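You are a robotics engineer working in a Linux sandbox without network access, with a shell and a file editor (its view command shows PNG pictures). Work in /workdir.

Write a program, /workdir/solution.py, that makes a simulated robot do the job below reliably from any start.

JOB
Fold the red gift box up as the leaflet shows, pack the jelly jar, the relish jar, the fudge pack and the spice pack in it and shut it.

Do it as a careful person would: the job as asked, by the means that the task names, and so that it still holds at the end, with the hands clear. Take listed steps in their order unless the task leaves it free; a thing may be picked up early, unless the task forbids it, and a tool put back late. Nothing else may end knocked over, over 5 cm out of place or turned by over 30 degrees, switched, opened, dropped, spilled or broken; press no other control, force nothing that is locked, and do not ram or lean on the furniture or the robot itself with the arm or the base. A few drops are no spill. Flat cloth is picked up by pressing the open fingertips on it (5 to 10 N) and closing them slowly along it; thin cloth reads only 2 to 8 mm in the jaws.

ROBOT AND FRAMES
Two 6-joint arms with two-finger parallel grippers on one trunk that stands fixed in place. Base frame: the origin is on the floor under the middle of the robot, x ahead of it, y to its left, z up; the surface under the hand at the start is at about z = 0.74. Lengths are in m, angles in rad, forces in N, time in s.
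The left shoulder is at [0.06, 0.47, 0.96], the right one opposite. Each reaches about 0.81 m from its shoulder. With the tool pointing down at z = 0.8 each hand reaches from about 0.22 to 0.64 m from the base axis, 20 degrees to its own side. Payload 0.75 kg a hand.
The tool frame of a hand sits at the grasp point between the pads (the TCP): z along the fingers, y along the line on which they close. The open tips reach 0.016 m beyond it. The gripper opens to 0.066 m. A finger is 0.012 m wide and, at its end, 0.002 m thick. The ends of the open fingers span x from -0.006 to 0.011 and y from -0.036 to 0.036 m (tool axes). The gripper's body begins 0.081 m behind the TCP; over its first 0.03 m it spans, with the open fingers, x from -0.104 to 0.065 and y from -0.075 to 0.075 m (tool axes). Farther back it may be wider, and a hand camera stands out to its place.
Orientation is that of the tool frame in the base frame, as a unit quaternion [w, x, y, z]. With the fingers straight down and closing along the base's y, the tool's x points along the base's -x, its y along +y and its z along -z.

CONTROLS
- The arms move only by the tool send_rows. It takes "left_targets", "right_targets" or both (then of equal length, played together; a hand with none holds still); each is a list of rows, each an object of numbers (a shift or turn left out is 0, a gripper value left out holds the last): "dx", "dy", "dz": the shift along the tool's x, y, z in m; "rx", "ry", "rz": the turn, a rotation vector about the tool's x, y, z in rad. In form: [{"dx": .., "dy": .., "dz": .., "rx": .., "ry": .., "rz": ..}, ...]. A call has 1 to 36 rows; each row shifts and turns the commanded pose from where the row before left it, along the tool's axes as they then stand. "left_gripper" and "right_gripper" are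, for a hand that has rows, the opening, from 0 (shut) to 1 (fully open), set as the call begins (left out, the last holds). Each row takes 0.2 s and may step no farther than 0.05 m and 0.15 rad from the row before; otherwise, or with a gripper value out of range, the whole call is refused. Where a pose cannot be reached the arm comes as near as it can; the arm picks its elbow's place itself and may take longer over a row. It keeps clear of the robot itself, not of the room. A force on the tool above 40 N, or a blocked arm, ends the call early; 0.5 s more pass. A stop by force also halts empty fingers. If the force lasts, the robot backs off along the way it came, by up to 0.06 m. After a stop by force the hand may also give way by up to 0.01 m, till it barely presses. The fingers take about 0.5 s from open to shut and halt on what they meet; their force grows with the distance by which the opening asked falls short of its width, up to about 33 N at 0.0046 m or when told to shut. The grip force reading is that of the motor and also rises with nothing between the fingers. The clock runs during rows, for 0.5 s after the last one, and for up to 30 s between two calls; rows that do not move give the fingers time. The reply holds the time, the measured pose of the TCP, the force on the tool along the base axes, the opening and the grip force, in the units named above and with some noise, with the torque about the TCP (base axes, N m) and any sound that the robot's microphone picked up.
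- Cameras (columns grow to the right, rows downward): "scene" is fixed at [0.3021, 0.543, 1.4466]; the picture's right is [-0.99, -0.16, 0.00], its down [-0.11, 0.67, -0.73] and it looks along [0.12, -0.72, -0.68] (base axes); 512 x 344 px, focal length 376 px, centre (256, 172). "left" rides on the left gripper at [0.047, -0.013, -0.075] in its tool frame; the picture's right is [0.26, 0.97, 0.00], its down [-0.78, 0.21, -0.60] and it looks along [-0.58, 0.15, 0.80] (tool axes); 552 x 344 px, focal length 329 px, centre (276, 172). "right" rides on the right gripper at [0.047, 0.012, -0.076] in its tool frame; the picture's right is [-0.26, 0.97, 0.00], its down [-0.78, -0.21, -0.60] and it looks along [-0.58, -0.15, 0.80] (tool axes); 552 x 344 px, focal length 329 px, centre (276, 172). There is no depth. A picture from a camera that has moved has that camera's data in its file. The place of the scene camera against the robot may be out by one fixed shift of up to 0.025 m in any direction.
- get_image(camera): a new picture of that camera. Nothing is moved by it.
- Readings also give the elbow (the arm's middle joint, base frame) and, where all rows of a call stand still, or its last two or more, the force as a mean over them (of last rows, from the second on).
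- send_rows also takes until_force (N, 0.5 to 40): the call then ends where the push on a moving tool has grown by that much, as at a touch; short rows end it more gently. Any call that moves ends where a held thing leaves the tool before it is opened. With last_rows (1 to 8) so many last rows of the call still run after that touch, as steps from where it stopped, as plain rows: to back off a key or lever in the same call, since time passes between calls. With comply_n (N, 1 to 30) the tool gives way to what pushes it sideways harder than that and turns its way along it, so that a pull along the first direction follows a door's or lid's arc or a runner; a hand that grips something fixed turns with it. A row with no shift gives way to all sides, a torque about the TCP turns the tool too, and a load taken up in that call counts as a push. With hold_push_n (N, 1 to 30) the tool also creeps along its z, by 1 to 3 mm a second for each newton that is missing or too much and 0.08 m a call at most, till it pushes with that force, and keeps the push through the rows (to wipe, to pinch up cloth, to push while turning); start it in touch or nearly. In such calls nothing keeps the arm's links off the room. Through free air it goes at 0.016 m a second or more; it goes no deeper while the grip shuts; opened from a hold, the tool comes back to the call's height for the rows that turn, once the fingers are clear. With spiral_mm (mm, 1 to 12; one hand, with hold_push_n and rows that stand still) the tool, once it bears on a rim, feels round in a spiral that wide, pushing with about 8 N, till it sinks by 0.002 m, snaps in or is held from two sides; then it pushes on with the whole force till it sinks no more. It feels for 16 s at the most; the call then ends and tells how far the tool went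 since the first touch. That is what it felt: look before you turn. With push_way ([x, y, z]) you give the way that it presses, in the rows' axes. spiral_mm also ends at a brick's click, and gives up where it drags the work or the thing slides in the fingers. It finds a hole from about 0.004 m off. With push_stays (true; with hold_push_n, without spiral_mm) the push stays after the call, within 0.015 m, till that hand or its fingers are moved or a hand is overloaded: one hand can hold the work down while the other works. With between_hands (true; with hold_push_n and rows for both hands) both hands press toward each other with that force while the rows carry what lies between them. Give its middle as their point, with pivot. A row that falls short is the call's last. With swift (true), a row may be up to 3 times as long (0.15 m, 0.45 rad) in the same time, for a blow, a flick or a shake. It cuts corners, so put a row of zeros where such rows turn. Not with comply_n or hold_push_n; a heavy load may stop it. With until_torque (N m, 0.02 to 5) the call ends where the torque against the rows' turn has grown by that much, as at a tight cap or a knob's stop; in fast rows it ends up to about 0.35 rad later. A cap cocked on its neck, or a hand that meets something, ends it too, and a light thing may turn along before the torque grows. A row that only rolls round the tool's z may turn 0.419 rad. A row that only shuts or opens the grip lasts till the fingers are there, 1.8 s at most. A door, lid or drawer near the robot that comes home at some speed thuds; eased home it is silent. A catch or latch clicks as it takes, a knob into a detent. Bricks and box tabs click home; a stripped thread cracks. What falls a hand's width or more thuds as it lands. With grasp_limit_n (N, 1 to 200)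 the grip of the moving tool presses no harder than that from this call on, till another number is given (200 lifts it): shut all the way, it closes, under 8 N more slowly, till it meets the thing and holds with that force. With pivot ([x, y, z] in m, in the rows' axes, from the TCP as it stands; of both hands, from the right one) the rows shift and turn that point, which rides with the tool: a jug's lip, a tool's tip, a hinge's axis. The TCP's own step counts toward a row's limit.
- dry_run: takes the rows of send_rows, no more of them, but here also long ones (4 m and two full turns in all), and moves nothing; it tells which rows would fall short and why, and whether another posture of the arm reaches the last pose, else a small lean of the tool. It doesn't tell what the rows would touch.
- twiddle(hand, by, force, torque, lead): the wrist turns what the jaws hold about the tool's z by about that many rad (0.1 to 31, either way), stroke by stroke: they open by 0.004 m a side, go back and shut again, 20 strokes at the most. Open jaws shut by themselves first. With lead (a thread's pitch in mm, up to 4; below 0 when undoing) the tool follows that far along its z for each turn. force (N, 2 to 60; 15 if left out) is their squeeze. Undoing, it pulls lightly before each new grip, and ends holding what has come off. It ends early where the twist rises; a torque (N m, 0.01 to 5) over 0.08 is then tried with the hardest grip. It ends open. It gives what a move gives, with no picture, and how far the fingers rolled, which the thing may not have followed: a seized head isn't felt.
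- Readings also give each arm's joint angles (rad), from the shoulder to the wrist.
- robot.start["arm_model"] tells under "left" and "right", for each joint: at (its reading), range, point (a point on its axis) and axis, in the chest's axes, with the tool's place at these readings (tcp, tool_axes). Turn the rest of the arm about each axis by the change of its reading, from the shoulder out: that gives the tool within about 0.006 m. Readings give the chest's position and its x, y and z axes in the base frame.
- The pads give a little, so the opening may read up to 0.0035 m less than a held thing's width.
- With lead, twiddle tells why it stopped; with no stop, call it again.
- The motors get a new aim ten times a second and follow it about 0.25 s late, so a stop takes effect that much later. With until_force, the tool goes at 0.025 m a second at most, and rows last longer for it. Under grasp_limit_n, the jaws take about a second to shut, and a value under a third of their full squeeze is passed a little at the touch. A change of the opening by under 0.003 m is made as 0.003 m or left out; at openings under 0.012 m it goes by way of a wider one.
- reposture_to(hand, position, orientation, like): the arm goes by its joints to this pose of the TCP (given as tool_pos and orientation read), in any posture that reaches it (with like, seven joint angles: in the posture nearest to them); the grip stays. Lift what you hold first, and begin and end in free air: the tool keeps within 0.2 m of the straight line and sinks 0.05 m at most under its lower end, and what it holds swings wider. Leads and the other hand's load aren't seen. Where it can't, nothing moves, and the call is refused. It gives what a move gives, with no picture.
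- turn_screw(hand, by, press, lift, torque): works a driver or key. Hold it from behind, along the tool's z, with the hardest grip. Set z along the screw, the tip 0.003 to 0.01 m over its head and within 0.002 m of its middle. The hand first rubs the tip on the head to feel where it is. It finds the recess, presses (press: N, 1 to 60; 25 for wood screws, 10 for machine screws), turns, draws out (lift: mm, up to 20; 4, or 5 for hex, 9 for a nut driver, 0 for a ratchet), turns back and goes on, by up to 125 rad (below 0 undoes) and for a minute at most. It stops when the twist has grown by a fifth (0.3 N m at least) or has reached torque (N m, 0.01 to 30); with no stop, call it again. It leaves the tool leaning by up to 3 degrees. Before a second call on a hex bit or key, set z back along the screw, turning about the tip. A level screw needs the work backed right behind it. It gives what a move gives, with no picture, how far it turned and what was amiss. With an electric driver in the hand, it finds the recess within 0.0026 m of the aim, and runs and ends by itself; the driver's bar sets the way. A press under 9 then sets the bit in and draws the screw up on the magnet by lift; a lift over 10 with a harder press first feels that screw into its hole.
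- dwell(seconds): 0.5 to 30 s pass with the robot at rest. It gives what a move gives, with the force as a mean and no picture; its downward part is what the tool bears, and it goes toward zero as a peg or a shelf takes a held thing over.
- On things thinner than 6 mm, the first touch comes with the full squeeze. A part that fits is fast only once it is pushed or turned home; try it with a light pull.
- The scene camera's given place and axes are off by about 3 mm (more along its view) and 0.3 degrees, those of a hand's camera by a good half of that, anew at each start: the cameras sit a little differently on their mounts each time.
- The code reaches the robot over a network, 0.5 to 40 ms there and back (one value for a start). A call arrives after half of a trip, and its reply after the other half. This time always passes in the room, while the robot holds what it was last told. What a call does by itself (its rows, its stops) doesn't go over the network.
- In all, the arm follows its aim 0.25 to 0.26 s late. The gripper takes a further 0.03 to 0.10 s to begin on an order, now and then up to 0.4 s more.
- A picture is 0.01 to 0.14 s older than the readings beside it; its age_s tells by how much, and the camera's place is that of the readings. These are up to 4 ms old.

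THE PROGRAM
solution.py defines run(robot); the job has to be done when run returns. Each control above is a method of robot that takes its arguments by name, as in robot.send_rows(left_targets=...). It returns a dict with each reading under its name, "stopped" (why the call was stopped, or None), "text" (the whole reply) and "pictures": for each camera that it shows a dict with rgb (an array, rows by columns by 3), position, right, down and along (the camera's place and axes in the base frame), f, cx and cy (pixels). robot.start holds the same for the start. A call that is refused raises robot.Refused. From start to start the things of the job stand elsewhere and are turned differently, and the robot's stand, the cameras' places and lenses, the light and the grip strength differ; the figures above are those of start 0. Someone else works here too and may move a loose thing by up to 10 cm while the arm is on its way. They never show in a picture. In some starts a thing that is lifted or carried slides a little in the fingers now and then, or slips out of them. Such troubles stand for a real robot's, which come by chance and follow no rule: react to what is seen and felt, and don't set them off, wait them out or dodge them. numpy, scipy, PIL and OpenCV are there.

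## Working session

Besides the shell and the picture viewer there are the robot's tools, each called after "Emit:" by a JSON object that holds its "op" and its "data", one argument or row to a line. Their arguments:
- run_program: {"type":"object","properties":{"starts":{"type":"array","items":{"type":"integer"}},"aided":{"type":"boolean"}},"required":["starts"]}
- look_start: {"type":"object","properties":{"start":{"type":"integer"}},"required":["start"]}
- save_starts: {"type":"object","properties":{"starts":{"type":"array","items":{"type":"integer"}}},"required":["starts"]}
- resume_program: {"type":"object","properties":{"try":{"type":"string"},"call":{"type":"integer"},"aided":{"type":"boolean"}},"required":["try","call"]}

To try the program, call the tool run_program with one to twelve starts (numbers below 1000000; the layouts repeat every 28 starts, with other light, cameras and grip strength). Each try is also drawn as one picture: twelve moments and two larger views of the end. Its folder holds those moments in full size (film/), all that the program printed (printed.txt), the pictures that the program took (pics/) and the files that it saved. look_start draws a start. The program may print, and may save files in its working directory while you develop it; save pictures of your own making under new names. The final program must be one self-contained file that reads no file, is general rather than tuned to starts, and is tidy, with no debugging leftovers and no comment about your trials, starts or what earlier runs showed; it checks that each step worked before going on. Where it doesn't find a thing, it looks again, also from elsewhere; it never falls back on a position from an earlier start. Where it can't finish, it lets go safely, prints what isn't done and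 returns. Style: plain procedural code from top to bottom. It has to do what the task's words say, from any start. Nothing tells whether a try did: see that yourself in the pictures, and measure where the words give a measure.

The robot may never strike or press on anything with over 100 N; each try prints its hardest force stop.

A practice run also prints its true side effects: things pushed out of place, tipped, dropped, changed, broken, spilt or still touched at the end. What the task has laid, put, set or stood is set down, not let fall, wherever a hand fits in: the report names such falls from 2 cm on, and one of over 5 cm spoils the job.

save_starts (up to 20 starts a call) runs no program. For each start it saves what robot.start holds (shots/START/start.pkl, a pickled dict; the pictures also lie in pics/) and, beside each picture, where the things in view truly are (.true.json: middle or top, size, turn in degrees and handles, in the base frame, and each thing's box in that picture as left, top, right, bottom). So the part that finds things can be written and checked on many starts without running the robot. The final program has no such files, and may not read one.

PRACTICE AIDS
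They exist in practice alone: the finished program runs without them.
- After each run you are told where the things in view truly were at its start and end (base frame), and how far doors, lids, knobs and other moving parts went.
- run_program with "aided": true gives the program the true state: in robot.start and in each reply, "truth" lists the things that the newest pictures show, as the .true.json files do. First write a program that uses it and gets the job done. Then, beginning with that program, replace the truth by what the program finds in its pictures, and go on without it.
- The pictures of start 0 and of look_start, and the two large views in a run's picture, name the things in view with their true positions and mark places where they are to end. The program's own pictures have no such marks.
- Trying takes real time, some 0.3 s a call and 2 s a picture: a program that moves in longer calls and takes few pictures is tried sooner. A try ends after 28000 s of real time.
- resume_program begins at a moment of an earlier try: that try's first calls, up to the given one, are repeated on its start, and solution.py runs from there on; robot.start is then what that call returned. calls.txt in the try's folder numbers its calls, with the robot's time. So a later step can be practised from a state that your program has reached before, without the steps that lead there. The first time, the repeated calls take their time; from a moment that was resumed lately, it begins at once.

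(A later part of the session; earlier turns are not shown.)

```bash
cd /workdir && cat src/a_arm.py
```

```text
"""Folds the roll-end gift box, packs two jars and two packs in it and shuts it.

Box frame: the origin is under the middle of the floor, u points to the lid, v to the left, z up.
Moves for one hand are written with w, the distance toward that hand's own side, so they serve both.
"""
import re

from collections import defaultdict

import cv2
import numpy as np
from scipy.fft import irfft2, rfft2
from scipy.spatial import cKDTree
from scipy.spatial.transform import Rotation

HANDS = ('left', 'right')
SIDE = {'left': 1, 'right': -1}
OTHER = {'left': 'right', 'right': 'left'}
TABLE = 0.74
JOINTS = [0, 1, 3, 4, 5, 6]
FRICTION_LAG = np.array([2.8, 12, 0, 6, 2.8, 3, 3.3]) / 1000
STIFFNESS = np.array([70, 315, 300, 60, 115, 30])
FULL_GAP = 0.066
TIP = np.array([0.0038, 0, 0.016])
DOWN = np.array([0, 0, -1.0])

arm = {'left': {}, 'right': {}}
sounds = []
box = {'origin': None, 'axes': None, 'angles': {}}


class Stuck(Exception):
    """A step could not be done."""


# ---------------------------------------------------------------- geometry

def turn(vector):
    return cv2.Rodrigues(np.asarray(vector, float))[0]


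def turn_between(R0, R1):
    return Rotation.from_matrix(R0.T @ R1).as_rotvec()


def unit(vector):
    return np.asarray(vector, float) / np.linalg.norm(vector)


def axes_from(z, y):
    z = unit(z)
    y = unit(y - z * np.dot(y, z))
    return np.column_stack([np.cross(y, z), y, z])


def yawed(degrees):
    return turn([0, 0, np.radians(degrees)])


def sin(degrees):
    return np.sin(np.radians(degrees))


def cos(degrees):
    return np.cos(np.radians(degrees))


def lean(hand, ahead, inward, yaw=0):
    """Tool axes: pointing down and so many degrees ahead and inward, the hand's back yawed inward."""
    side = SIDE[hand]
    return axes_from([sin(ahead) / cos(ahead), -side * sin(inward) / cos(inward), -1], yawed(-side * yaw)[:, 1])


def at_tip(point, R, finger=0.0):
    """Tool pose that puts the fingertip lying `finger` along the tool's y at a point."""
    return np.asarray(point, float) - R @ (TIP + [0, finger, 0]), R


def in_box(hand, point, R, finger=0.0):
    """Like at_tip, for (u, w, z) and axes in the box frame; finger > 0 is the one on the hand's own side."""
    side = SIDE[hand]
    return at_tip(box['origin'] + box['axes'] @ (np.array(point) * [1, side, 1]), box['axes'] @ R, side * finger)


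# ---------------------------------------------------------------- arms

def forward(hand, q):
    """Tool position and axes, and a point and the direction of each joint's axis."""
    model = arm[hand]['model']
    R, shift, points, axes = np.eye(3), arm[hand]['chest'], [], []
    for j in JOINTS:
        axis, point = unit(model['axis'][j]), np.array(model['point'][j])
        points.append(R @ point + shift)
        axes.append(R @ axis)
        step = turn(axis * (q[j] - model['at'][j]))
        R, shift = R @ step, shift + R @ (point - step @ point)
    return R @ model['tcp'] + shift, R @ arm[hand]['tool_axes'], np.array(points), np.array(axes)


def joint_limits(hand, margin):
    low, high = np.array(arm[hand]['model']['range']).T
    return np.minimum(low + margin, high), np.maximum(high - margin, low)


def inverse(hand, pose, q):
    """Joint angles near q for a tool pose, and the distance by which they miss it."""
    q = np.array(q, float)
    low, high = (limits[JOINTS] for limits in joint_limits(hand, 0.03))
    for _ in range(60):
        p, R, points, axes = forward(hand, q)
        miss = np.r_[pose[0] - p, 0.2 * R @ turn_between(R, pose[1])]
        if np.linalg.norm(miss) < 2e-5:
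            break
        J = np.hstack([np.cross(axes, p - points), 0.2 * axes]).T
        for _ in range(2):
            step = J.T @ np.linalg.solve(J @ J.T + 1e-5 * np.eye(6), miss)
            J = J * np.where(step > 0, q[JOINTS] < high, q[JOINTS] > low)
        q[JOINTS] = np.clip(q[JOINTS] + step * 0.3 / max(0.3, np.abs(step).max()), low, high)
    return q, np.linalg.norm(miss)


def posture(hand, pose, slack=0.001):
    """Joint angles for a pose with the elbow up and the wrist bent down; None if there are none."""
    for roll in (0.0, 1.8, -1.8):
        q, miss = inverse(hand, pose, [0.7, 0.4, 0, 1.3, 0, 1.2, roll])
        if miss < slack and q[5] > 0 and abs(q[4]) < 2.3:
            return q
    return None


def read_pose(hand):
    reading = arm[hand]['reading']
    return np.array(reading['tool_pos']), Rotation.from_quat(np.roll(reading['orientation'], -1)).as_matrix()


def true_pose(hand):
    """The read pose, corrected by the joint offsets found with the hand's camera."""
    q = np.array(arm[hand]['reading']['joint angles'])
    p, R = forward(hand, q + arm[hand]['offsets'])[:2]
    return read_pose(hand)[0] + p - forward(hand, q)[0], R


def gap(hand):
    return arm[hand]['reading']['finger_gap']


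def take_readings(reply):
    sounds.extend(['click'] * reply.get('text', '').count('click'))
    for hand in HANDS:
        for name in ('tool_pos', 'orientation', 'joint angles', 'finger_gap', 'wrist_force'):
            if f'{hand}_{name}' in reply:
                arm[hand]['reading'][name] = reply[f'{hand}_{name}']


def anchor(hand):
    """Takes the hand's next rows from where it is read to be; for a hand that touches nothing."""
    state = arm[hand]
    q = inverse(hand, read_pose(hand), state['reading']['joint angles'])[0]
    state.update(q=q + state['offsets'], aim=q + state['offsets'], push=np.zeros(3),
                 command=forward(hand, q + FRICTION_LAG * state['way'])[:2])


def restart_from_reading(hand):
    arm[hand].update(way=np.zeros(7), goal=true_pose(hand))
    anchor(hand)


def set_up(robot):
    for hand in HANDS:
        model = robot.start['arm_model'][hand]
        arm[hand].update(model=model, chest=np.array(robot.start['chest position']), reading={}, offsets=np.zeros(7),
                         tool_axes=Rotation.from_matrix(np.array(model['tool_axes']).T).as_matrix(), mount=np.zeros(6))
    take_readings(robot.start)
    for hand in HANDS:
        restart_from_reading(hand)


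def line(start, end, step=0.035):
    rotation = turn_between(start[1], end[1])
    count = int(np.ceil(max(np.linalg.norm(end[0] - start[0]) / step, np.linalg.norm(rotation) / 0.12, 1)))
    return [(start[0] + (end[0] - start[0]) * s, start[1] @ turn(rotation * s)) for s in np.arange(1, count + 1) / count]


def through(hand, poses, step=0.035, start=None):
    """Rows of poses along straight lines through the given ones."""
    rows = [start or arm[hand]['goal']]
    for pose in poses:
        rows += line(rows[-1], pose, step)
    return rows[1:]


def swing(hand, pose, start=None):
    """Rows of poses along a straight line, the wrist turning the way that its joints allow."""
    start = start or arm[hand]['goal']
    q0, q1 = inverse(hand, start, arm[hand]['q'])[0], posture(hand, pose)
    if q1 is None:
        q1 = posture(hand, pose, 0.025)
    if q1 is None:
        raise Stuck(f'the {hand} hand cannot reach {np.round(pose[0], 2)}')
    shares = np.linspace(0, 1, 61)
    fine = [(start[0] + (pose[0] - start[0]) * s, forward(hand, q0 + (q1 - q0) * s)[1]) for s in shares]
    cost = np.cumsum([0] + [max(np.linalg.norm(b[0] - a[0]) / 0.04, np.linalg.norm(turn_between(a[1], b[1])) / 0.12, 1e-6)
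                            for a, b in zip(fine, fine[1:])])
    marks = np.interp(np.linspace(0, cost[-1], int(np.ceil(cost[-1])) + 1)[1:-1], cost, shares)
    return [(start[0] + (pose[0] - start[0]) * s, forward(hand, q0 + (q1 - q0) * s)[1]) for s in marks] + [pose]


def rows_for(hand, poses, pushes):
    """Rows for true poses: the joint offsets are taken out, and the joints' friction and give under the push are led."""
    state, rows = arm[hand], []
    for pose, push in zip(poses, pushes):
        q = inverse(hand, pose, state['q'])[0]
        points, axes = forward(hand, q)[2:]
        aim = q.copy()
        aim[JOINTS] += np.cross(axes, pose[0] + pose[1] @ TIP - points) @ push / STIFFNESS
        state['way'] = np.clip(state['way'] + (aim - state['aim']) / 0.0015, -1, 1)
        p0, R0 = state['command']
        p, R = forward(hand, np.clip(aim - state['offsets'] + FRICTION_LAG * state['way'], *joint_limits(hand, 0.005)))[:2]
        shift, rotation = R0.T @ (p - p0), turn_between(R0, R)
        share = min(1, 0.0495 / (np.linalg.norm(shift) + 1e-9), 0.149 / (np.linalg.norm(rotation) + 1e-9))
        rows.append(dict(zip(('dx', 'dy', 'dz', 'rx', 'ry', 'rz'), (share * np.r_[shift, rotation]).tolist())))
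        state.update(q=q, aim=aim, goal=pose, push=push, command=(p0 + R0 @ shift * share, R0 @ turn(rotation * share)))
    return rows


def drive(robot, paths, gaps=None, pushes=None, carrying=False, easing=False, **options):
    """Plays rows of poses for one hand or both, with the given finger gaps. True unless it was stopped.
    A hand's push is the force that it is to exert: one for each row, or one that it takes up over the first three.
    It goes on where card has merely slid off a finger and, when easing, with less push after any stop."""
    count = max(len(poses) for poses in paths.values())
    forces = {}
    for hand in paths:
        push, held = np.array((pushes or {}).get(hand, (0, 0, 0)), float), arm[hand]['push']
        forces[hand] = list(push) if push.ndim == 2 else [held + (push - held) * share for share in np.linspace(0, 1, min(count, 3) + 1)[1:]]
    first, stops = 0, 0
    while first < count:
        call, part = dict(options), slice(first, min(count, first + 36))
        for hand, poses in paths.items():
            call[hand + '_targets'] = rows_for(hand, (poses + poses[-1:] * count)[part], (forces[hand] + forces[hand][-1:] * count)[part])
            if gaps and hand in gaps:
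                call[hand + '_gripper'] = float(np.clip(gaps[hand] / FULL_GAP, 0, 1))
        reply = robot.send_rows(**call)
        take_readings(reply)
        if reply['stopped'] or 'reach' in reply['text']:
            for hand in paths:
                restart_from_reading(hand)
        if reply['stopped']:
            for hand in set(HANDS) - set(paths):
                renew_push(robot, hand)
        row = re.search(r'row (\d+)' + ('' if easing else '.*left the tool'), reply['stopped'] or '')
        if row and not carrying and stops < 3:
            first, stops = first + int(row[1]) - 1, stops + 1
            forces = {hand: [force - 4 * easing * force.any() * DOWN for force in forces[hand]] for hand in paths}
        elif reply['stopped']:
            return False
        else:
            first = part.stop
    return True


def renew_push(robot, hand):
    """A stop makes both hands go slack: the one that stood still takes up its push again."""
    push = arm[hand]['push']
    restart_from_reading(hand)
    if push.any():
        move(robot, hand, [arm[hand]['goal']] * 4, push=push)


def move(robot, hand, poses, opening=None, step=0.035, push=(0, 0, 0), **options):
    return drive(robot, {hand: through(hand, poses, step)}, None if opening is None else {hand: opening}, {hand: push}, **options)


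def shifted(pose, shift):
    return pose[0] + shift, pose[1]


def raised(pose, height):
    return shifted(pose, [0, 0, height])


def wait(robot, seconds):
    take_readings(robot.dwell(seconds=seconds))


def drawn_back(pose, distance):
    return shifted(pose, -distance * pose[1][:, 2])
```

```bash
cd /workdir && cat src/b_see.py
```

```text
# ---------------------------------------------------------------- the box's shape

CARD = 0.003


def mirrored(points, along, across):
    return [(along * u, across * v) for u, v in points]


def both_sides(half):
    return half + mirrored(half, 1, -1)[::-1]


def blank_panels():
    """name: (parent, a point of the hinge, the way the flat panel runs from it, outline), in mm on the flat blank."""
    panels = {
        'floor': (None, (0, 0), (1, 0), both_sides([(-64, 98.3), (64, 98.3)])),
        'front': ('floor', (-64, 0), (-1, 0), both_sides([(-120, 3), (-123, 8), (-129, 10), (-129, 95), (-64, 95)])),
        'back': ('floor', (64, 0), (1, 0), both_sides([(64, 95), (129, 95)])),
        'lid': ('back', (129, 0), (1, 0), both_sides([(129, 87), (253.6, 87)])),
        'tuck': ('lid', (253.6, 0), (1, 0), both_sides([(253.6, 82.5), (298, 82.5), (306, 80), (312, 74), (314.5, 65)])),
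    }
    ear = [(67, 95), (67, 151), (71, 154.5), (110, 154.5), (125, 129), (127.5, 95)]
    wing = [(132, 87), (135, 100), (143, 113), (155, 125), (185, 142), (227.5, 142), (246.5, 87)]
    for hand, side in SIDE.items():
        for name, parent, hinge, along, points in (
                (' front ear', 'front', 95, -1, ear),
                (' back ear', 'back', 95, 1, ear),
                (' outer', 'floor', 98.3, 1, [(-65, 98.3), (-65, 163.2), (65, 163.2), (65, 98.3)]),
                (' top', hand + ' outer', 163.2, 1, [(-61, 163.2), (-61, 170), (61, 170), (61, 163.2)]),
                (' inner', hand + ' top', 170, 1, [(-61, 170), (-58.5, 233.5), (58.5, 233.5), (61, 170)]),
                (' wing', 'lid', 87, 1, wing)):
            panels[hand + name] = (parent, (0, side * hinge), (0, side), mirrored(points, along, side))
    return panels


def edge_samples(outline):
    """Points every 3 mm round a panel, each followed by the edge's direction."""
    samples = []
    for a, b in zip(outline, np.roll(outline, -1, 0)):
        count = max(1, int(np.linalg.norm(b - a) / 0.003))
        samples += [[*(a + (b - a) * (k + 0.5) / count), 0, *unit(b - a), 0] for k in range(count)]
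    return np.array(samples)


PANELS = blank_panels()
OUTLINES = {name: np.array(panel[3]) / 1000 for name, panel in PANELS.items()}
EDGES = {name: edge_samples(outline) for name, outline in OUTLINES.items()}
CREASES = list(PANELS)[1:]


def hangs_on(name, crease):
    return name is not None and (name == crease or hangs_on(PANELS[name][0], crease))


def placements(origin, axes, angles):
    """For each panel: the turn and shift that take it from the flat blank to its place, and its hinge's point and axis."""
    placed = {'floor': (axes, origin, None, None)}
    for name, (parent, hinge, way, _) in PANELS.items():
        if parent:
            R, shift = placed[parent][:2]
            point, axis = np.array([hinge[0] / 1000, hinge[1] / 1000, CARD / 2]), np.array([way[1], -way[0], 0.0])
            fold = turn(axis * np.radians(angles.get(name, 0.0)))
            placed[name] = (R @ fold, shift + R @ (point - fold @ point), R @ point + shift, R @ axis)
    return placed


def face(name, placed, z=CARD / 2):
    return np.c_[OUTLINES[name], np.full(len(OUTLINES[name]), z)] @ placed[name][0].T + placed[name][1]


def box_panels(**angles):
    return placements(box['origin'], box['axes'], {**box['angles'], **angles})


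# ---------------------------------------------------------------- pictures

FINGER = np.array([[-1, 0, 16], [8.6, 0, 16], [-1, 1, 16], [8.6, 1, 16], [-17, 18, -24], [18, 18, -24], [-27, 6, -50], [23, 6, -44],
                   [-27, 26, -50], [23, 25, -44], [-30, 7, -60], [28, 7, -56], [-30, 27, -60], [28, 27, -56]]) / 1000
PALE = 0.16
wood = {}
scene_error = np.zeros(6)


def project(view, points):
    local = (points - view['place']) @ view['axes']
    return local[..., :2] / np.maximum(local[..., 2:], 1e-3) * view['f'] + view['centre']


def sample(image, pixels):
    flat = pixels.astype(np.float32).reshape(len(pixels), -1, 2)
    return cv2.remap(image, flat[..., 0], flat[..., 1], cv2.INTER_LINEAR).reshape(pixels.shape[:-1] + image.shape[2:])


def grid(middle, span, cell):
    """A level square of points round a middle, x along the rows and y along the columns."""
    steps = np.arange(-round(span / cell), round(span / cell) + 1) * cell
    return middle + np.stack([*np.meshgrid(steps, steps, indexing='ij'), np.zeros((len(steps),) * 2)], -1)


def disc(size):
    return cv2.getStructuringElement(cv2.MORPH_ELLIPSE, (size, size))


def plain_view(picture):
    rgb = cv2.GaussianBlur(picture['rgb'].astype(np.float32), (0, 0), 0.8)
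    axes = Rotation.from_matrix(np.column_stack([picture['right'], picture['down'], picture['along']])).as_matrix()
    return dict(rgb=rgb, place=np.array(picture['position']), axes=axes, f=picture['f'], centre=np.array([picture['cx'], picture['cy']]) - 0.5,
                red=(rgb[..., 0] - 2 * rgb[..., 1] + rgb[..., 2]) / (rgb.sum(2) + 30))


def wood_colour(view):
    """The table's colour, against which the other colours of that camera are judged."""
    pixels = project(view, grid([0.5, 0, TABLE], 0.3, 0.005))
    rgb = sample(view['rgb'], pixels)
    return np.median(rgb[(rgb[..., 0] > 1.5 * rgb[..., 2]) & (rgb[..., 0] > 50) & (sample(view['red'], pixels) < 0.15)], 0)


def nudge(view, error):
    view.update(place=view['place'] + error[:3], axes=turn(error[3:]) @ view['axes'])


def take_view(robot, camera):
    """A picture with its camera's place, the colour of each pixel, and where the robot hides the view."""
    view = plain_view(robot.get_image(camera=camera)['pictures'][camera])
    if camera not in wood:
        wood[camera] = wood_colour(view)
    colour = view['rgb'] / np.float32(wood[camera])
    view.update(camera=camera, light=colour.mean(2), tint=np.log((colour[..., 1] + 0.05) / (colour[..., 0] + 0.05)),
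                blue=np.log((colour[..., 2] + 0.05) / (colour[..., 1] + 0.05)))
    dark = (view['rgb'].max(2) < 45) & (view['red'] < 0.15) & (view['red'] > -0.08)
    if camera in HANDS:
        p, R = read_pose(camera)
        fingers = np.zeros(dark.shape, np.uint8)
        for side in (1, -1):
            pixels = project(view, ((FINGER + [0, gap(camera) / 2, 0]) * [1, side, 1]) @ R.T + p)
            cv2.fillConvexPoly(fingers, cv2.convexHull(np.int32(pixels)), 1)
        hidden = cv2.dilate(cv2.morphologyEx(np.uint8(dark), cv2.MORPH_OPEN, disc(7)), disc(7)) | cv2.dilate(fingers, disc(25))
        q = np.array(arm[camera]['reading']['joint angles'])
        p, R = forward(camera, q)[:2]
        view.update(q=q, on_tool=(R.T @ (view['place'] - p), R.T @ view['axes']))
        place_camera(view)
    else:
        grey = (view['tint'] > PALE) & (view['red'] > -0.07) & (colour[..., 0] < 1.25)
        hidden = cv2.dilate(cv2.morphologyEx(np.uint8(dark | grey), cv2.MORPH_OPEN, disc(5)), disc(7))
        nudge(view, scene_error)
    view.update(clear=np.float32(1 - hidden), rgb=np.uint8(view['rgb'] + 0.5))
    return view


def place_camera(view):
    """Sets a hand camera's true place; gives how it shifts and turns with the joint offsets and the mount."""
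    state = arm[view['camera']]
    p, R, points, axes = forward(view['camera'], view['q'] + state['offsets'])
    view['place'] = p + R @ (view['on_tool'][0] + state['mount'][:3])
    view['axes'] = R @ turn(state['mount'][3:]) @ view['on_tool'][1]
    return np.hstack([np.hstack([np.cross(axes, view['place'] - points), axes]).T, np.kron(np.eye(2), R)])


def shown(view, image, points):
    """What an image of the view holds at these points; zero where they are hidden or out of the picture."""
    return sample(np.float32(image) * view['clear'], project(view, points)) * ((points - view['place']) @ view['axes'][:, 2] > 0.02)


# ---------------------------------------------------------------- finding the box

def paint(mask, view, polygon):
    local, kept = (polygon - view['place']) @ view['axes'], []
    for a, b in zip(local, np.roll(local, -1, 0)):
        if a[2] > 0.01:
            kept.append(a)
        if (a[2] > 0.01) != (b[2] > 0.01):
            kept.append(a + (b - a) * (0.01 - a[2]) / (b[2] - a[2]))
    if len(kept) > 2:
        kept = np.array(kept)
        cv2.fillPoly(mask, [np.int32(np.round(8 * (kept[:, :2] / kept[:, 2:] * view['f'] + view['centre'])))], 1, shift=3)


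def facing(view, name, placed):
    """Which face of a panel is turned to the camera. The faces are red, the cut edges are not."""
    R, shift = placed[name][:2]
    return CARD * ((view['place'] - shift) @ R[:, 2] > CARD / 2)


def silhouette(view, placed):
    mask = np.zeros(view['red'].shape, np.uint8)
    for name in PANELS:
        paint(mask, view, face(name, placed, facing(view, name, placed)))
    return cv2.morphologyEx(mask, cv2.MORPH_CLOSE, np.ones((3, 3))).astype(np.float32)


def telling(view, placed):
    """The clear part of a view, less the panels seen edge-on, whose cut edge hides where the red ends."""
    mask = view['clear'].copy()
    for name in PANELS:
        corners = face(name, placed)
        ray = corners.mean(0) - view['place']
        if abs(ray @ placed[name][0][:, 2]) * 0.065 * view['f'] < 3.5 * (ray @ ray) and ((corners - view['place']) @ view['axes'][:, 2] > 0.02).all():
            cv2.polylines(mask, [np.int32(np.round(project(view, corners)))], True, 0, 3)
    return mask


def red_votes(view):
    return np.clip((view['red'] - 0.18) / 0.06, -1, 1)


def rim(view, placed):
    """The points of the box's edges that bound it in a view: place, pixel, outward normal and panel."""
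    mask = silhouette(view, placed)
    points = np.vstack([(EDGES[name][:, :3] + [0, 0, facing(view, name, placed)]) @ placed[name][0].T + placed[name][1] for name in PANELS])
    ways = np.vstack([EDGES[name][:, 3:] @ placed[name][0].T for name in PANELS])
    panels = np.repeat(list(PANELS), [len(EDGES[name]) for name in PANELS])
    pixels = project(view, points)
    along = project(view, points + 1e-3 * ways) - pixels
    normals = along[:, ::-1] * [1, -1] / (np.linalg.norm(along, axis=1, keepdims=True) + 1e-9)
    step = sample(mask, pixels + 1.5 * normals) - sample(mask, pixels - 1.5 * normals)
    normals[step > 0] *= -1
    keep = (np.abs(step) > 0.6) & (sample(mask, pixels + 4 * normals) < 0.3) & ((points - view['place']) @ view['axes'][:, 2] > 0.03)
    keep &= ((pixels > 3) & (pixels < np.array(mask.shape[::-1]) - 4)).all(1) & (sample(telling(view, placed), pixels) > 0.9)
    return points[keep], pixels[keep], normals[keep], panels[keep]


def seek_edges(view, pixels, normals, reach):
    """How far along each normal the red ends, and whether it does within reach."""
    steps = np.arange(-reach - 3, reach + 3.1)
    probes = pixels[:, None] + steps[None, :, None] * normals[:, None]
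    red, unseen = sample(view['red'], probes), sample(view['clear'], probes) < 0.9
    fall = (red[:, :-4] + red[:, 1:-3] - red[:, 3:-1] - red[:, 4:]) / 2
    fall[unseen[:, :-4] | unseen[:, 4:]] = 0
    steps = steps[2:-2]
    best = np.argmax((fall * (1 - 0.5 * (steps / reach) ** 2))[:, 1:-1], 1) + 1
    before, peak, after = (fall[np.arange(len(pixels)), best + k] for k in (-1, 0, 1))
    fraction = np.clip(0.5 * (before - after) / np.minimum(before - 2 * peak + after, -1e-6), -1, 1)
    return steps[best] + fraction, (peak > 0.08) & (before > 0) & (after > 0)


def rim_errors(view, placed, reach):
    """For the rim's points whose edge is found: the error in pixels, the panel, and how the error answers
    to a shift and a turn about the base's origin. Last, for all the rim's points, whether they lie on their edge."""
    points, pixels, normals, panels = rim(view, placed)
    if len(points) < 5:
        return np.zeros(0), panels[:0], np.zeros((0, 6)), []
    errors, found = seek_edges(view, pixels, normals, reach)
    local = (points - view['place']) @ view['axes']
    gradient = (np.c_[normals, -(normals * local[:, :2]).sum(1) / local[:, 2]] * view['f'] / local[:, 2:]) @ view['axes'].T
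    return errors[found], panels[found], np.c_[gradient, np.cross(points, gradient)][found], list(found & (np.abs(errors) < 2))


def motions_about(point):
    """Shifts along and turns about the base's axes through a point, as shifts and turns about the base's origin."""
    return np.block([[np.eye(3), np.cross(point, np.eye(3)).T], [np.zeros((3, 3)), np.eye(3)]])


def robust_step(J, errors, reach, state, spread):
    """Gauss-Newton step with outliers weighted down; the state is held to zero with the given spread."""
    prior, step = np.diag(1 / np.square(spread)), np.zeros(len(state))
    for round_ in range(6):
        scale = max(reach / 6, 1) * (2 if round_ < 2 else 1)
        weights = 1 / (1 + ((errors - J @ step) / scale) ** 2) ** 2 / max(reach / 5, 1) ** 2 / 16
        step = np.linalg.solve(J.T @ (weights[:, None] * J) + prior, J.T @ (weights * errors) - prior @ state)
    return step


def shift_box(step):
    box.update(origin=box['origin'] + [*step[:2], 0], axes=turn([0, 0, step[2]]) @ box['axes'])


def rough_box(views, yaws):
    """Places the box, as it is folded, where the views show the most red; it is tried at these yaws from the present one."""
    table, best = grid(box['origin'], 0.7, 0.005), (-np.inf,)
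    votes = [shown(view, red_votes(view), table) for view in views]
    for yaw in yaws:
        placed = placements(box['origin'], yawed(yaw) @ box['axes'], box['angles'])
        scores = 0
        for view, vote in zip(views, votes):
            pattern = np.zeros((161, 161), np.float32)
            for name in PANELS:
                rays = face(name, placed) - view['place']
                shadow = view['place'] + rays * (TABLE - view['place'][2]) / np.minimum(rays[:, 2:], -0.02)
                cv2.fillPoly(pattern, [np.int32(np.round((shadow - box['origin'])[:, 1::-1] / 0.005 + 80))], 1)
            scores = scores + cv2.matchTemplate(vote, pattern, cv2.TM_CCORR)
        i, j = np.unravel_index(scores.argmax(), scores.shape)
        if scores[i, j] > best[0]:
            best = (scores[i, j], table[i + 80, j + 80], yawed(yaw) @ box['axes'])
    box['origin'], box['axes'] = best[1:]


def rough_crease(views, name):
    """Sets a crease to the angle at which the box best covers the red; where the views can't tell, it stays as expected.
    What is not red counts double, as the leaflet has red on it too."""
    def covered(angle):
        placed = box_panels(**{name: angle})
        return sum((silhouette(view, placed) * areas).sum() for view, areas in zip(views, votes)) - 4e-6 * abs(angle - box['angles'][name])
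    votes = [np.minimum(red_votes(view), 2 * red_votes(view)) * view['clear'] * (np.linalg.norm(view['place'] - box['origin']) / view['f']) ** 2
             for view in views]
    box['angles'][name] = max(np.arange(0, 110, 6.0), key=covered)


def fit_box(views, doubtful=(), slack=(0.015, 0.06), camera_slack=None):
    """Fits the box's place, its creases and a small error of each camera to its rim in the views.
    Gives the share of the rim that lies where it should, and the last camera's error."""
    spread = [slack[0], slack[0], slack[1]] + [0.3 if name in doubtful else 0.04 for name in CREASES]
    first = len(spread)
    for view in views:
        spread += np.repeat(camera_slack or ((0.002, 0.008) if view['camera'] in HANDS else (0.0005, 0.0003)), 3).tolist()
    state = np.zeros(len(spread))
    for width in (0.024, 0.016, 0.01, 0.006, 0.004, 0.003):
        placed, rows, errors, hits = box_panels(), [], [], []
        for k, view in enumerate(views):
            reach = int(np.clip(width * view['f'] / np.linalg.norm(view['place'] - box['origin']), 3, 40))
            error, panels, answers, on_edge = rim_errors(view, placed, reach)
            J = np.zeros((len(error), len(state)))
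            J[:, :3] = answers @ motions_about(box['origin'])[:, [0, 1, 5]]
            for i, name in enumerate(CREASES):
                moved = np.isin(panels, [other for other in PANELS if hangs_on(other, name)])
                J[moved, 3 + i] = answers[moved] @ motions_about(placed[name][2])[:, 3:] @ placed[name][3]
            J[:, first + 6 * k:first + 6 * k + 6] = -answers @ motions_about(view['place'])
            rows.append(J / max(reach / 5, 1))
            errors.append(error / max(reach / 5, 1))
            hits += on_edge
        step = robust_step(np.vstack(rows), np.concatenate(errors), 5, state, spread)
        state += step
        shift_box(step)
        box['angles'] = {name: box['angles'][name] + np.degrees(step[3 + i]) for i, name in enumerate(CREASES)}
        for k, view in enumerate(views):
            nudge(view, step[first + 6 * k:first + 6 * k + 6])
    return sum(hits) / (len(hits) + 20), state[-6:]


def fit_arms(views, reaches):
    """Fits the flat blank's place, both arms' joint offsets and the cameras' mounts to the views.
    Gives the share of the blank's rim that lies where it should."""
    spread = np.array([0.05, 0.05, 0.2] + 2 * ([0.012, 0.008, 0.012, 0.04, 0.04, 0.04] + [0.0012] * 3 + [0.003] * 3))
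    columns = {'left': slice(3, 15), 'right': slice(15, 27)}
    for reach in reaches:
        placed, rows, errors, hits = box_panels(), [], [], []
        for view in views:
            motion = place_camera(view)
            error, _, answers, on_edge = rim_errors(view, placed, reach)
            J = np.zeros((len(error), 27))
            J[:, :3] = answers @ motions_about(box['origin'])[:, [0, 1, 5]]
            J[:, columns[view['camera']]] = -answers @ motions_about(view['place']) @ motion
            rows.append(J)
            errors.append(error)
            hits += on_edge
        state = np.concatenate([np.zeros(3)] + [np.r_[arm[hand]['offsets'][JOINTS], arm[hand]['mount']] for hand in HANDS])
        step = robust_step(np.vstack(rows), np.concatenate(errors), reach, state, spread)
        shift_box(step)
        for hand in HANDS:
            arm[hand]['offsets'][JOINTS] += step[columns[hand]][:6]
            arm[hand]['mount'] += step[columns[hand]][6:]
    return sum(hits) / (len(hits) + 20)
```

```bash
cd /workdir && cat src/c_find.py
```

```text
# ---------------------------------------------------------------- finding the jars and packs

SIZES = {'jelly jar': (0.043, 0.043, 0.04), 'relish jar': (0.043, 0.043, 0.04),
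         'fudge pack': (0.06, 0.036, 0.02), 'spice pack': (0.055, 0.036, 0.02)}
items = {}
table = {}


def thing(name, place, yaw, tipped=False):
    """A jar or pack with the middle of its foot at a place; a jar that is tipped lies on its side, along its y axis."""
    return dict(place=place, yaw=yaw, tipped=tipped, round='jar' in name and not tipped, size=np.array(SIZES[name])[[0, 1 + tipped, 2 - tipped]])


def outside(item, points):
    """How far points lie outside a thing's footprint; below zero inside it."""
    if item['round']:
        return np.linalg.norm((points - item['place'])[..., :2], axis=-1) - item['size'][0] / 2
    return (np.abs((points - item['place']) @ yawed(item['yaw']))[..., :2] - item['size'][:2] / 2).max(-1)


def cylinder(radius, *heights):
    return np.array([[radius * cos(a), radius * sin(a), z] for a in range(0, 360, 15) for z in heights])


JAR = {'body': cylinder(0.0215, -0.02, 0.01), 'lid': cylinder(0.0205, 0.01, 0.02), 'label': cylinder(0.0165, 0.02)}
CUBE = np.array([[x, y, z] for x in (-0.5, 0.5) for y in (-0.5, 0.5) for z in (-0.5, 0.5)])


def part_colours(view, name):
    """How well, from 0 to 2, each pixel's colour fits each part of a thing, and the thing as a whole. White may be glare, or the leaflet."""
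    if view.get('sought') != name:
        tint, blue, pale = view['tint'], view['blue'], view['tint'] > PALE
        if name == 'spice pack':
            parts = dict.fromkeys(('body', 'edge', 'whole'), (tint > 2 * PALE) & (view['red'] < -0.095))
        elif name == 'fudge pack':
            cream = pale & (tint < 0.45) & (blue < 0.27)
            parts = dict(body=np.maximum(cream, pale / 2), edge=cream, whole=np.maximum(cream, pale / 2))
        else:
            gold, filling = (tint - blue / 2 > 0.12) & (blue < 0.05), (tint < -0.25) & (blue > 0.42) | (blue < -0.75)
            parts = dict(body=np.maximum(filling | (tint < -0.15) & (view['light'] < 0.5), pale / 2), lid=gold, label=pale & (blue > 0.12), edge=gold | filling,
                         whole=np.maximum(gold | filling | pale & (blue < 0.33), pale / 2))
        view.update(sought=name, fits={part: np.uint8(2 * fit) for part, fit in parts.items()})
    return view['fits']


def part_shapes(name, yaw, tipped, eye, cell):
    """How a thing's parts, and the strip outside its edge, cover the level of its top as seen from an eye, given from that top."""
    R, half = yawed(yaw) @ turn([tipped * np.pi / 2, 0, 0]), round(0.06 / cell)
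    parts = list(JAR.items()) if 'jar' in name else [('body', CUBE * SIZES[name])]
    drawn = np.zeros((2 * half + 1,) * 2, np.uint8)
    for number, (_, corners) in list(enumerate(parts, 1))[::1 if R[:, 2] @ eye > 0.01 else -1]:
        rays = corners @ R.T - [0, 0, SIZES[name][2 - tipped] / 2] - eye
        cells = (eye - rays * eye[2] / rays[:, 2:])[:, 1::-1] / cell + half
        cv2.fillConvexPoly(drawn, cv2.convexHull(np.int32(np.round(8 * cells))), number, shift=3)
    beyond, within = (cv2.distanceTransform(np.uint8(mask), cv2.DIST_L2, 3) * cell for mask in (drawn == 0, drawn > 0))
    shapes = {part: (drawn == number) * np.minimum(within / 0.004, 1) for number, (part, _) in enumerate(parts, 1)}
    return dict(shapes, edge=np.minimum(beyond / 0.006, 1) * (beyond < 0.012))


def unhidden(view):
    """The pixels in which no wall of the box can be hiding a thing."""
    return (view['red'] < 0.2) | (box['angles']['back'] < 45)


def level_colours(view, name, points, cell, close):
    """For each part: at which of some level points the view agrees with it, and which it shows at all. Empty if it shows next to none."""
    maps, seen = {}, shown(view, unhidden(view) | close, points)
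    for part, fit in part_colours(view, name).items() if seen.mean() > 0.05 else ():
        hit = cv2.morphologyEx(shown(view, fit, points) / 2, cv2.MORPH_CLOSE, disc(1 if part == 'lid' else int(0.008 / cell) | 1))
        maps[part] = np.maximum(seen - hit, 0) if part == 'edge' else hit, np.maximum(seen, hit)
    return maps


def trust(view, points):
    return (view['place'][2] - points[..., 2]) ** 2 / np.linalg.norm(points - view['place'], axis=-1) ** 3


def match(views, name, around, span, tipped):
    """(score, thing) for the yaw, and the place within a span of a point, at which the views look most like the thing."""
    close = len(views) == 1
    cell, top = 0.001 if close else 0.002, around + [0, 0, SIZES[name][2 - tipped]]
    places, level = grid(around, span, cell), grid(top, span + 0.06, cell)
    size = (cv2.getOptimalDFTSize(len(level)),) * 2
    maps = [(view, level_colours(view, name, level, cell, close)) for view in views]
    maps = [(view, {part: rfft2(np.float32(pair), size) for part, pair in colours.items()}) for view, colours in maps if colours]
    allowed = np.all([outside(item, places) > 0.008 for other, item in items.items() if other != name], 0)
    yaws = range(0, 180, 3 if close else 9) if 'pack' in name else range(0, 360, 8 if close else 20) if tipped else [0]
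    found = [(0, None)]
    for yaw in yaws if maps else ():
        overlaps, areas, shares = defaultdict(float), defaultdict(float), []
        for view, spectra in maps:
            weight = float(cell ** 2 * (1 if close else trust(view, top)))
            for part, shape in part_shapes(name, yaw, tipped, view['place'] - top, cell).items():
                overlaps[part] += weight * spectra[part] * rfft2(shape, size).conj()
                areas[part] += shape.sum() * cell ** 2 / len(maps) + 1e-9
        for part, area in areas.items():
            hits, seen = irfft2(overlaps[part], size)[:, :len(places), :len(places)]
            shares.append(0.02 + np.maximum(hits, 0) / np.maximum(seen, area * (0.4 if close else 1.3)))
        weights = [min(area / 0.0012, 1) if part == 'body' else dict(lid=0.5, label=0).get(part, 1) if tipped else 1 for part, area in areas.items()]
        scores = allowed * (1 - 0.05 * tipped) * np.exp(np.average(np.log(shares), 0, weights))
        found.append((scores.max(), thing(name, places.reshape(-1, 3)[scores.argmax()], yaw, tipped)))
        found[-1][1]['parts'] = ' '.join('%s%.2f' % (p[:2], s.ravel()[scores.argmax()]) for p, s in zip(areas, shares))  #dev
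    return max(found, key=lambda pair: pair[0])


def likely_places(views, name, around, span):
    """The places within a span of a point where the views best agree on a patch of the thing's colours and size."""
    points = grid(around + [0, 0, 0.7 * SIZES[name][2]], span + 0.03, 0.003)
    votes = sum(trust(view, points) * shown(view, part_colours(view, name)['whole'], points) / 2 for view in views)
    weights = sum(trust(view, points) * shown(view, unhidden(view), points) for view in views)
    share = np.float32(np.minimum(votes / np.maximum(weights, 0.6), 1))
    patch = cv2.GaussianBlur(share, (0, 0), 3) - cv2.GaussianBlur(share, (0, 0), 9)
    peaks = (patch == cv2.dilate(patch, disc(11))) & (patch > 0.06) & (np.abs(points - [0.49, 0, 0])[..., :2] < [0.25, 0.47]).all(-1)
    return [np.array([*point[:2], TABLE]) for point in points[peaks][np.argsort(-patch[peaks])[:16]]]


def best_match(name, found):
    """The thing of the best of some matches; None if that is not good enough."""
    DEV['found'] = found; DEV['score'] = max([0] + [f[0] for f in found])  #dev
    return max([(0.6 if 'jar' in name else 0.82, None)] + found, key=lambda pair: pair[0])[1]


def stances(name):
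    return (False, True) if 'jar' in name else (False,)


def locate(views, name, around, span):
    """Finds a thing on the table, within a span of a point; None if the views don't show it."""
    return best_match(name, [match(views, name, place, 0.018, tipped) for place in likely_places(views, name, around, span) for tipped in stances(name)])


def yellowness(views, place):
    """How yellow the side of a jar is in the view that shows it best: the relish is yellow, the jelly dark red."""
    side, most = place + [0, 0, 0.006] + 0.021 * np.array([yawed(a)[0] for a in range(0, 360, 10)]), 0
    for view in views:
        most = max(most, np.percentile(shown(view, -view['blue'], side), 90))
    return most


def find_items(views):
    """Finds the four things on the table. True if the views show them all."""
    items.clear()
    for name in reversed(SIZES):
        found = locate(views, name, np.array([0.48, 0, TABLE]), 0.55)
        if not found:
            return False
        items[name] = found
    items['jelly jar'], items['relish jar'] = sorted((items['jelly jar'], items['relish jar']), key=lambda jar: yellowness(views, jar['place']))
    return True


def map_table(views):
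    """Finds how far the table reaches to each side, and the foot of the leaflet at its back."""
    points = grid(np.array([0.5, 0, TABLE]), 0.6, 0.005)
    x, y = points[:, 0, 0], points[0, :, 1]
    bare, seen, steps, pairs = 0, 1e-6, 0, 1e-6
    for view in views:
        clear = shown(view, np.ones_like(view['red']), points) > 0.99
        bare, seen = bare + shown(view, view['tint'] < PALE, points), seen + clear
        if view['camera'] in HANDS:
            colour = np.log(cv2.blur(sample(np.float32(view['rgb']), project(view, points)), (1, 9)) + 5)
            usable = cv2.erode(np.uint8(clear & (shown(view, view['red'], points) < 0.15)), np.ones((9, 5)))
            steps, pairs = steps + np.abs(np.roll(colour, 2, 1) - np.roll(colour, -2, 1)).max(2) * usable, pairs + usable
    near = np.min([outside(item, points) for item in items.values()], 0)
    known = (pairs > 0.5) & (near > 0.015) & (points[..., 0] > 0.3) & (points[..., 0] < 0.72)
    edge = np.array([np.percentile(column[rows], 35) if rows.sum() > 8 else 1 for column, rows in zip((steps / pairs).T, known.T)])
    DEV['edge'] = y, edge  #dev
    for hand, side in SIDE.items():
        used = max([0.235] + [side * item['place'][1] for item in items.values()])
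        table[hand] = used, min([0.5] + list(side * y[(side * y > used + 0.025) & (edge > 0.15)]))
    taken = (bare < 0.25 * seen) & (seen > 0.5) & (near > 0.015) & (points[..., 0] > 0.55) & (y > -table['right'][1]) & (y < table['left'][1])
    taken = cv2.morphologyEx(np.uint8(taken), cv2.MORPH_OPEN, np.ones((2, 3)))
    feet = np.array([[x[column.argmax()], across, TABLE] for column, across in zip(taken.T, y) if column.any()] + [[1.1, 0, TABLE]])
    table['leaflet'] = np.vstack([feet + [0.25 * height, 0, height] for height in np.arange(0, 0.25, 0.015)])


# ---------------------------------------------------------------- looking

SURVEY = [(0.33, 0.19, 1.00, -20, 0, 10), (0.27, 0.26, 0.96, -25, 30, 10), (0.41, 0.20, 0.91, 10, 35, -10), (0.36, 0.12, 0.88, 30, 15, 10),
          (0.47, 0.13, 0.90, 15, 0, 135), (0.29, 0.22, 0.94, 25, -10, 130), (0.37, 0.30, 0.97, 15, -5, 5)]
LOOKOUTS = [(0.30, 0.27, 0.92, 5, 5, 45), (0.33, 0.30, 1.00, 5, 10, 25), (0.40, 0.32, 0.97, 20, -5, 5), (0.29, 0.30, 0.98, -20, 10, 30)]
SEARCH = [(0.39, 0.35, 1.03, -15, 0, 30), (0.40, 0.33, 1.01, -10, -20, 25), (0.27, 0.36, 1.03, -10, 10, 50), *LOOKOUTS]


def lookout(hand, x, w, z, *angles):
    return np.array([x, SIDE[hand] * w, z]), lean(hand, *angles)


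def rest_pose(hand):
    return lookout(hand, *LOOKOUTS[0])


def views_from(robot, places, hands=HANDS):
    views = []
    for place in places:
        travel(robot, {hand: lookout(hand, *place) for hand in hands}, dict.fromkeys(hands, FULL_GAP), 0.14)
        views += [take_view(robot, hand) for hand in hands]
    return views


def survey(robot):
    """Finds the blank and, with it as a target, where the hands and the cameras truly are; then all the rest."""
    views = views_from(robot, SURVEY)
    for more in (LOOKOUTS, None):
        box.update(origin=np.array([0.3, 0, TABLE]), axes=np.eye(3), angles=dict.fromkeys(CREASES, 0))
        rough_box(views[:4], range(-60, 61, 2))
        fit_arms(views[:4], (40, 40, 25, 12))
        if fit_arms(views, (40, 25, 12, 8, 5, 4, 3)) > 0.55:
            break
        if not more:
            raise Stuck('the flat box is not to be found')
        views = views_from(robot, SURVEY[:2] + more + SURVEY[2:])
    for hand in HANDS:
        anchor(hand)
        arm[hand]['goal'] = true_pose(hand)
    scene, blank = take_view(robot, 'scene'), dict(box)
    scene_error[:] = fit_box([scene], slack=(1e-5, 1e-5), camera_slack=(0.015, 0.005))[1]
    box.update(blank)
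    for places in (SEARCH[:4], SEARCH[4:]):
        views += views_from(robot, places) + [take_view(robot, 'scene')]
        if find_items(views + [scene]):
            map_table(views + [scene])
            return
    raise Stuck('not all four things are to be found')


def measure(views, doubtful):
    """Fits the box to the views, the doubtful creases at any angle. Gives the share of its rim that fits."""
    share = fit_box(views)[0]
    for name in doubtful:
        rough_crease(views, name)
    return fit_box(views, doubtful)[0] if doubtful else share


def look(robot, hands, *doubtful):
    """Follows the box with the scene camera and those of the given hands. Gives the creases' angles."""
    measure([take_view(robot, camera) for camera in ('scene', *hands)], doubtful)
    return box['angles']


def find_box(robot, *doubtful):
    """Finds the box, wherever it has got to, with both hands out of the way. Gives the creases' angles."""
    expected = dict(box, angles=dict(box['angles']))
    for place in LOOKOUTS:
        views = views_from(robot, [place]) + [take_view(robot, 'scene')]
        fits = []
        for afresh in (False, True):
            box.update(expected, angles=dict(expected['angles']))
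            if afresh:
                rough_box(views, range(-42, 43, 3))
            fits.append((measure([dict(view) for view in views], doubtful), dict(box)))
            if fits[0][0] > 0.8:
                break
        share, best = max(fits, key=lambda fit: fit[0])
        DEV['share'] = share  #dev
        if share > 0.55:
            box.update(best)
            return box['angles']
    raise Stuck('the box is not to be found in the shape that it should have')
```

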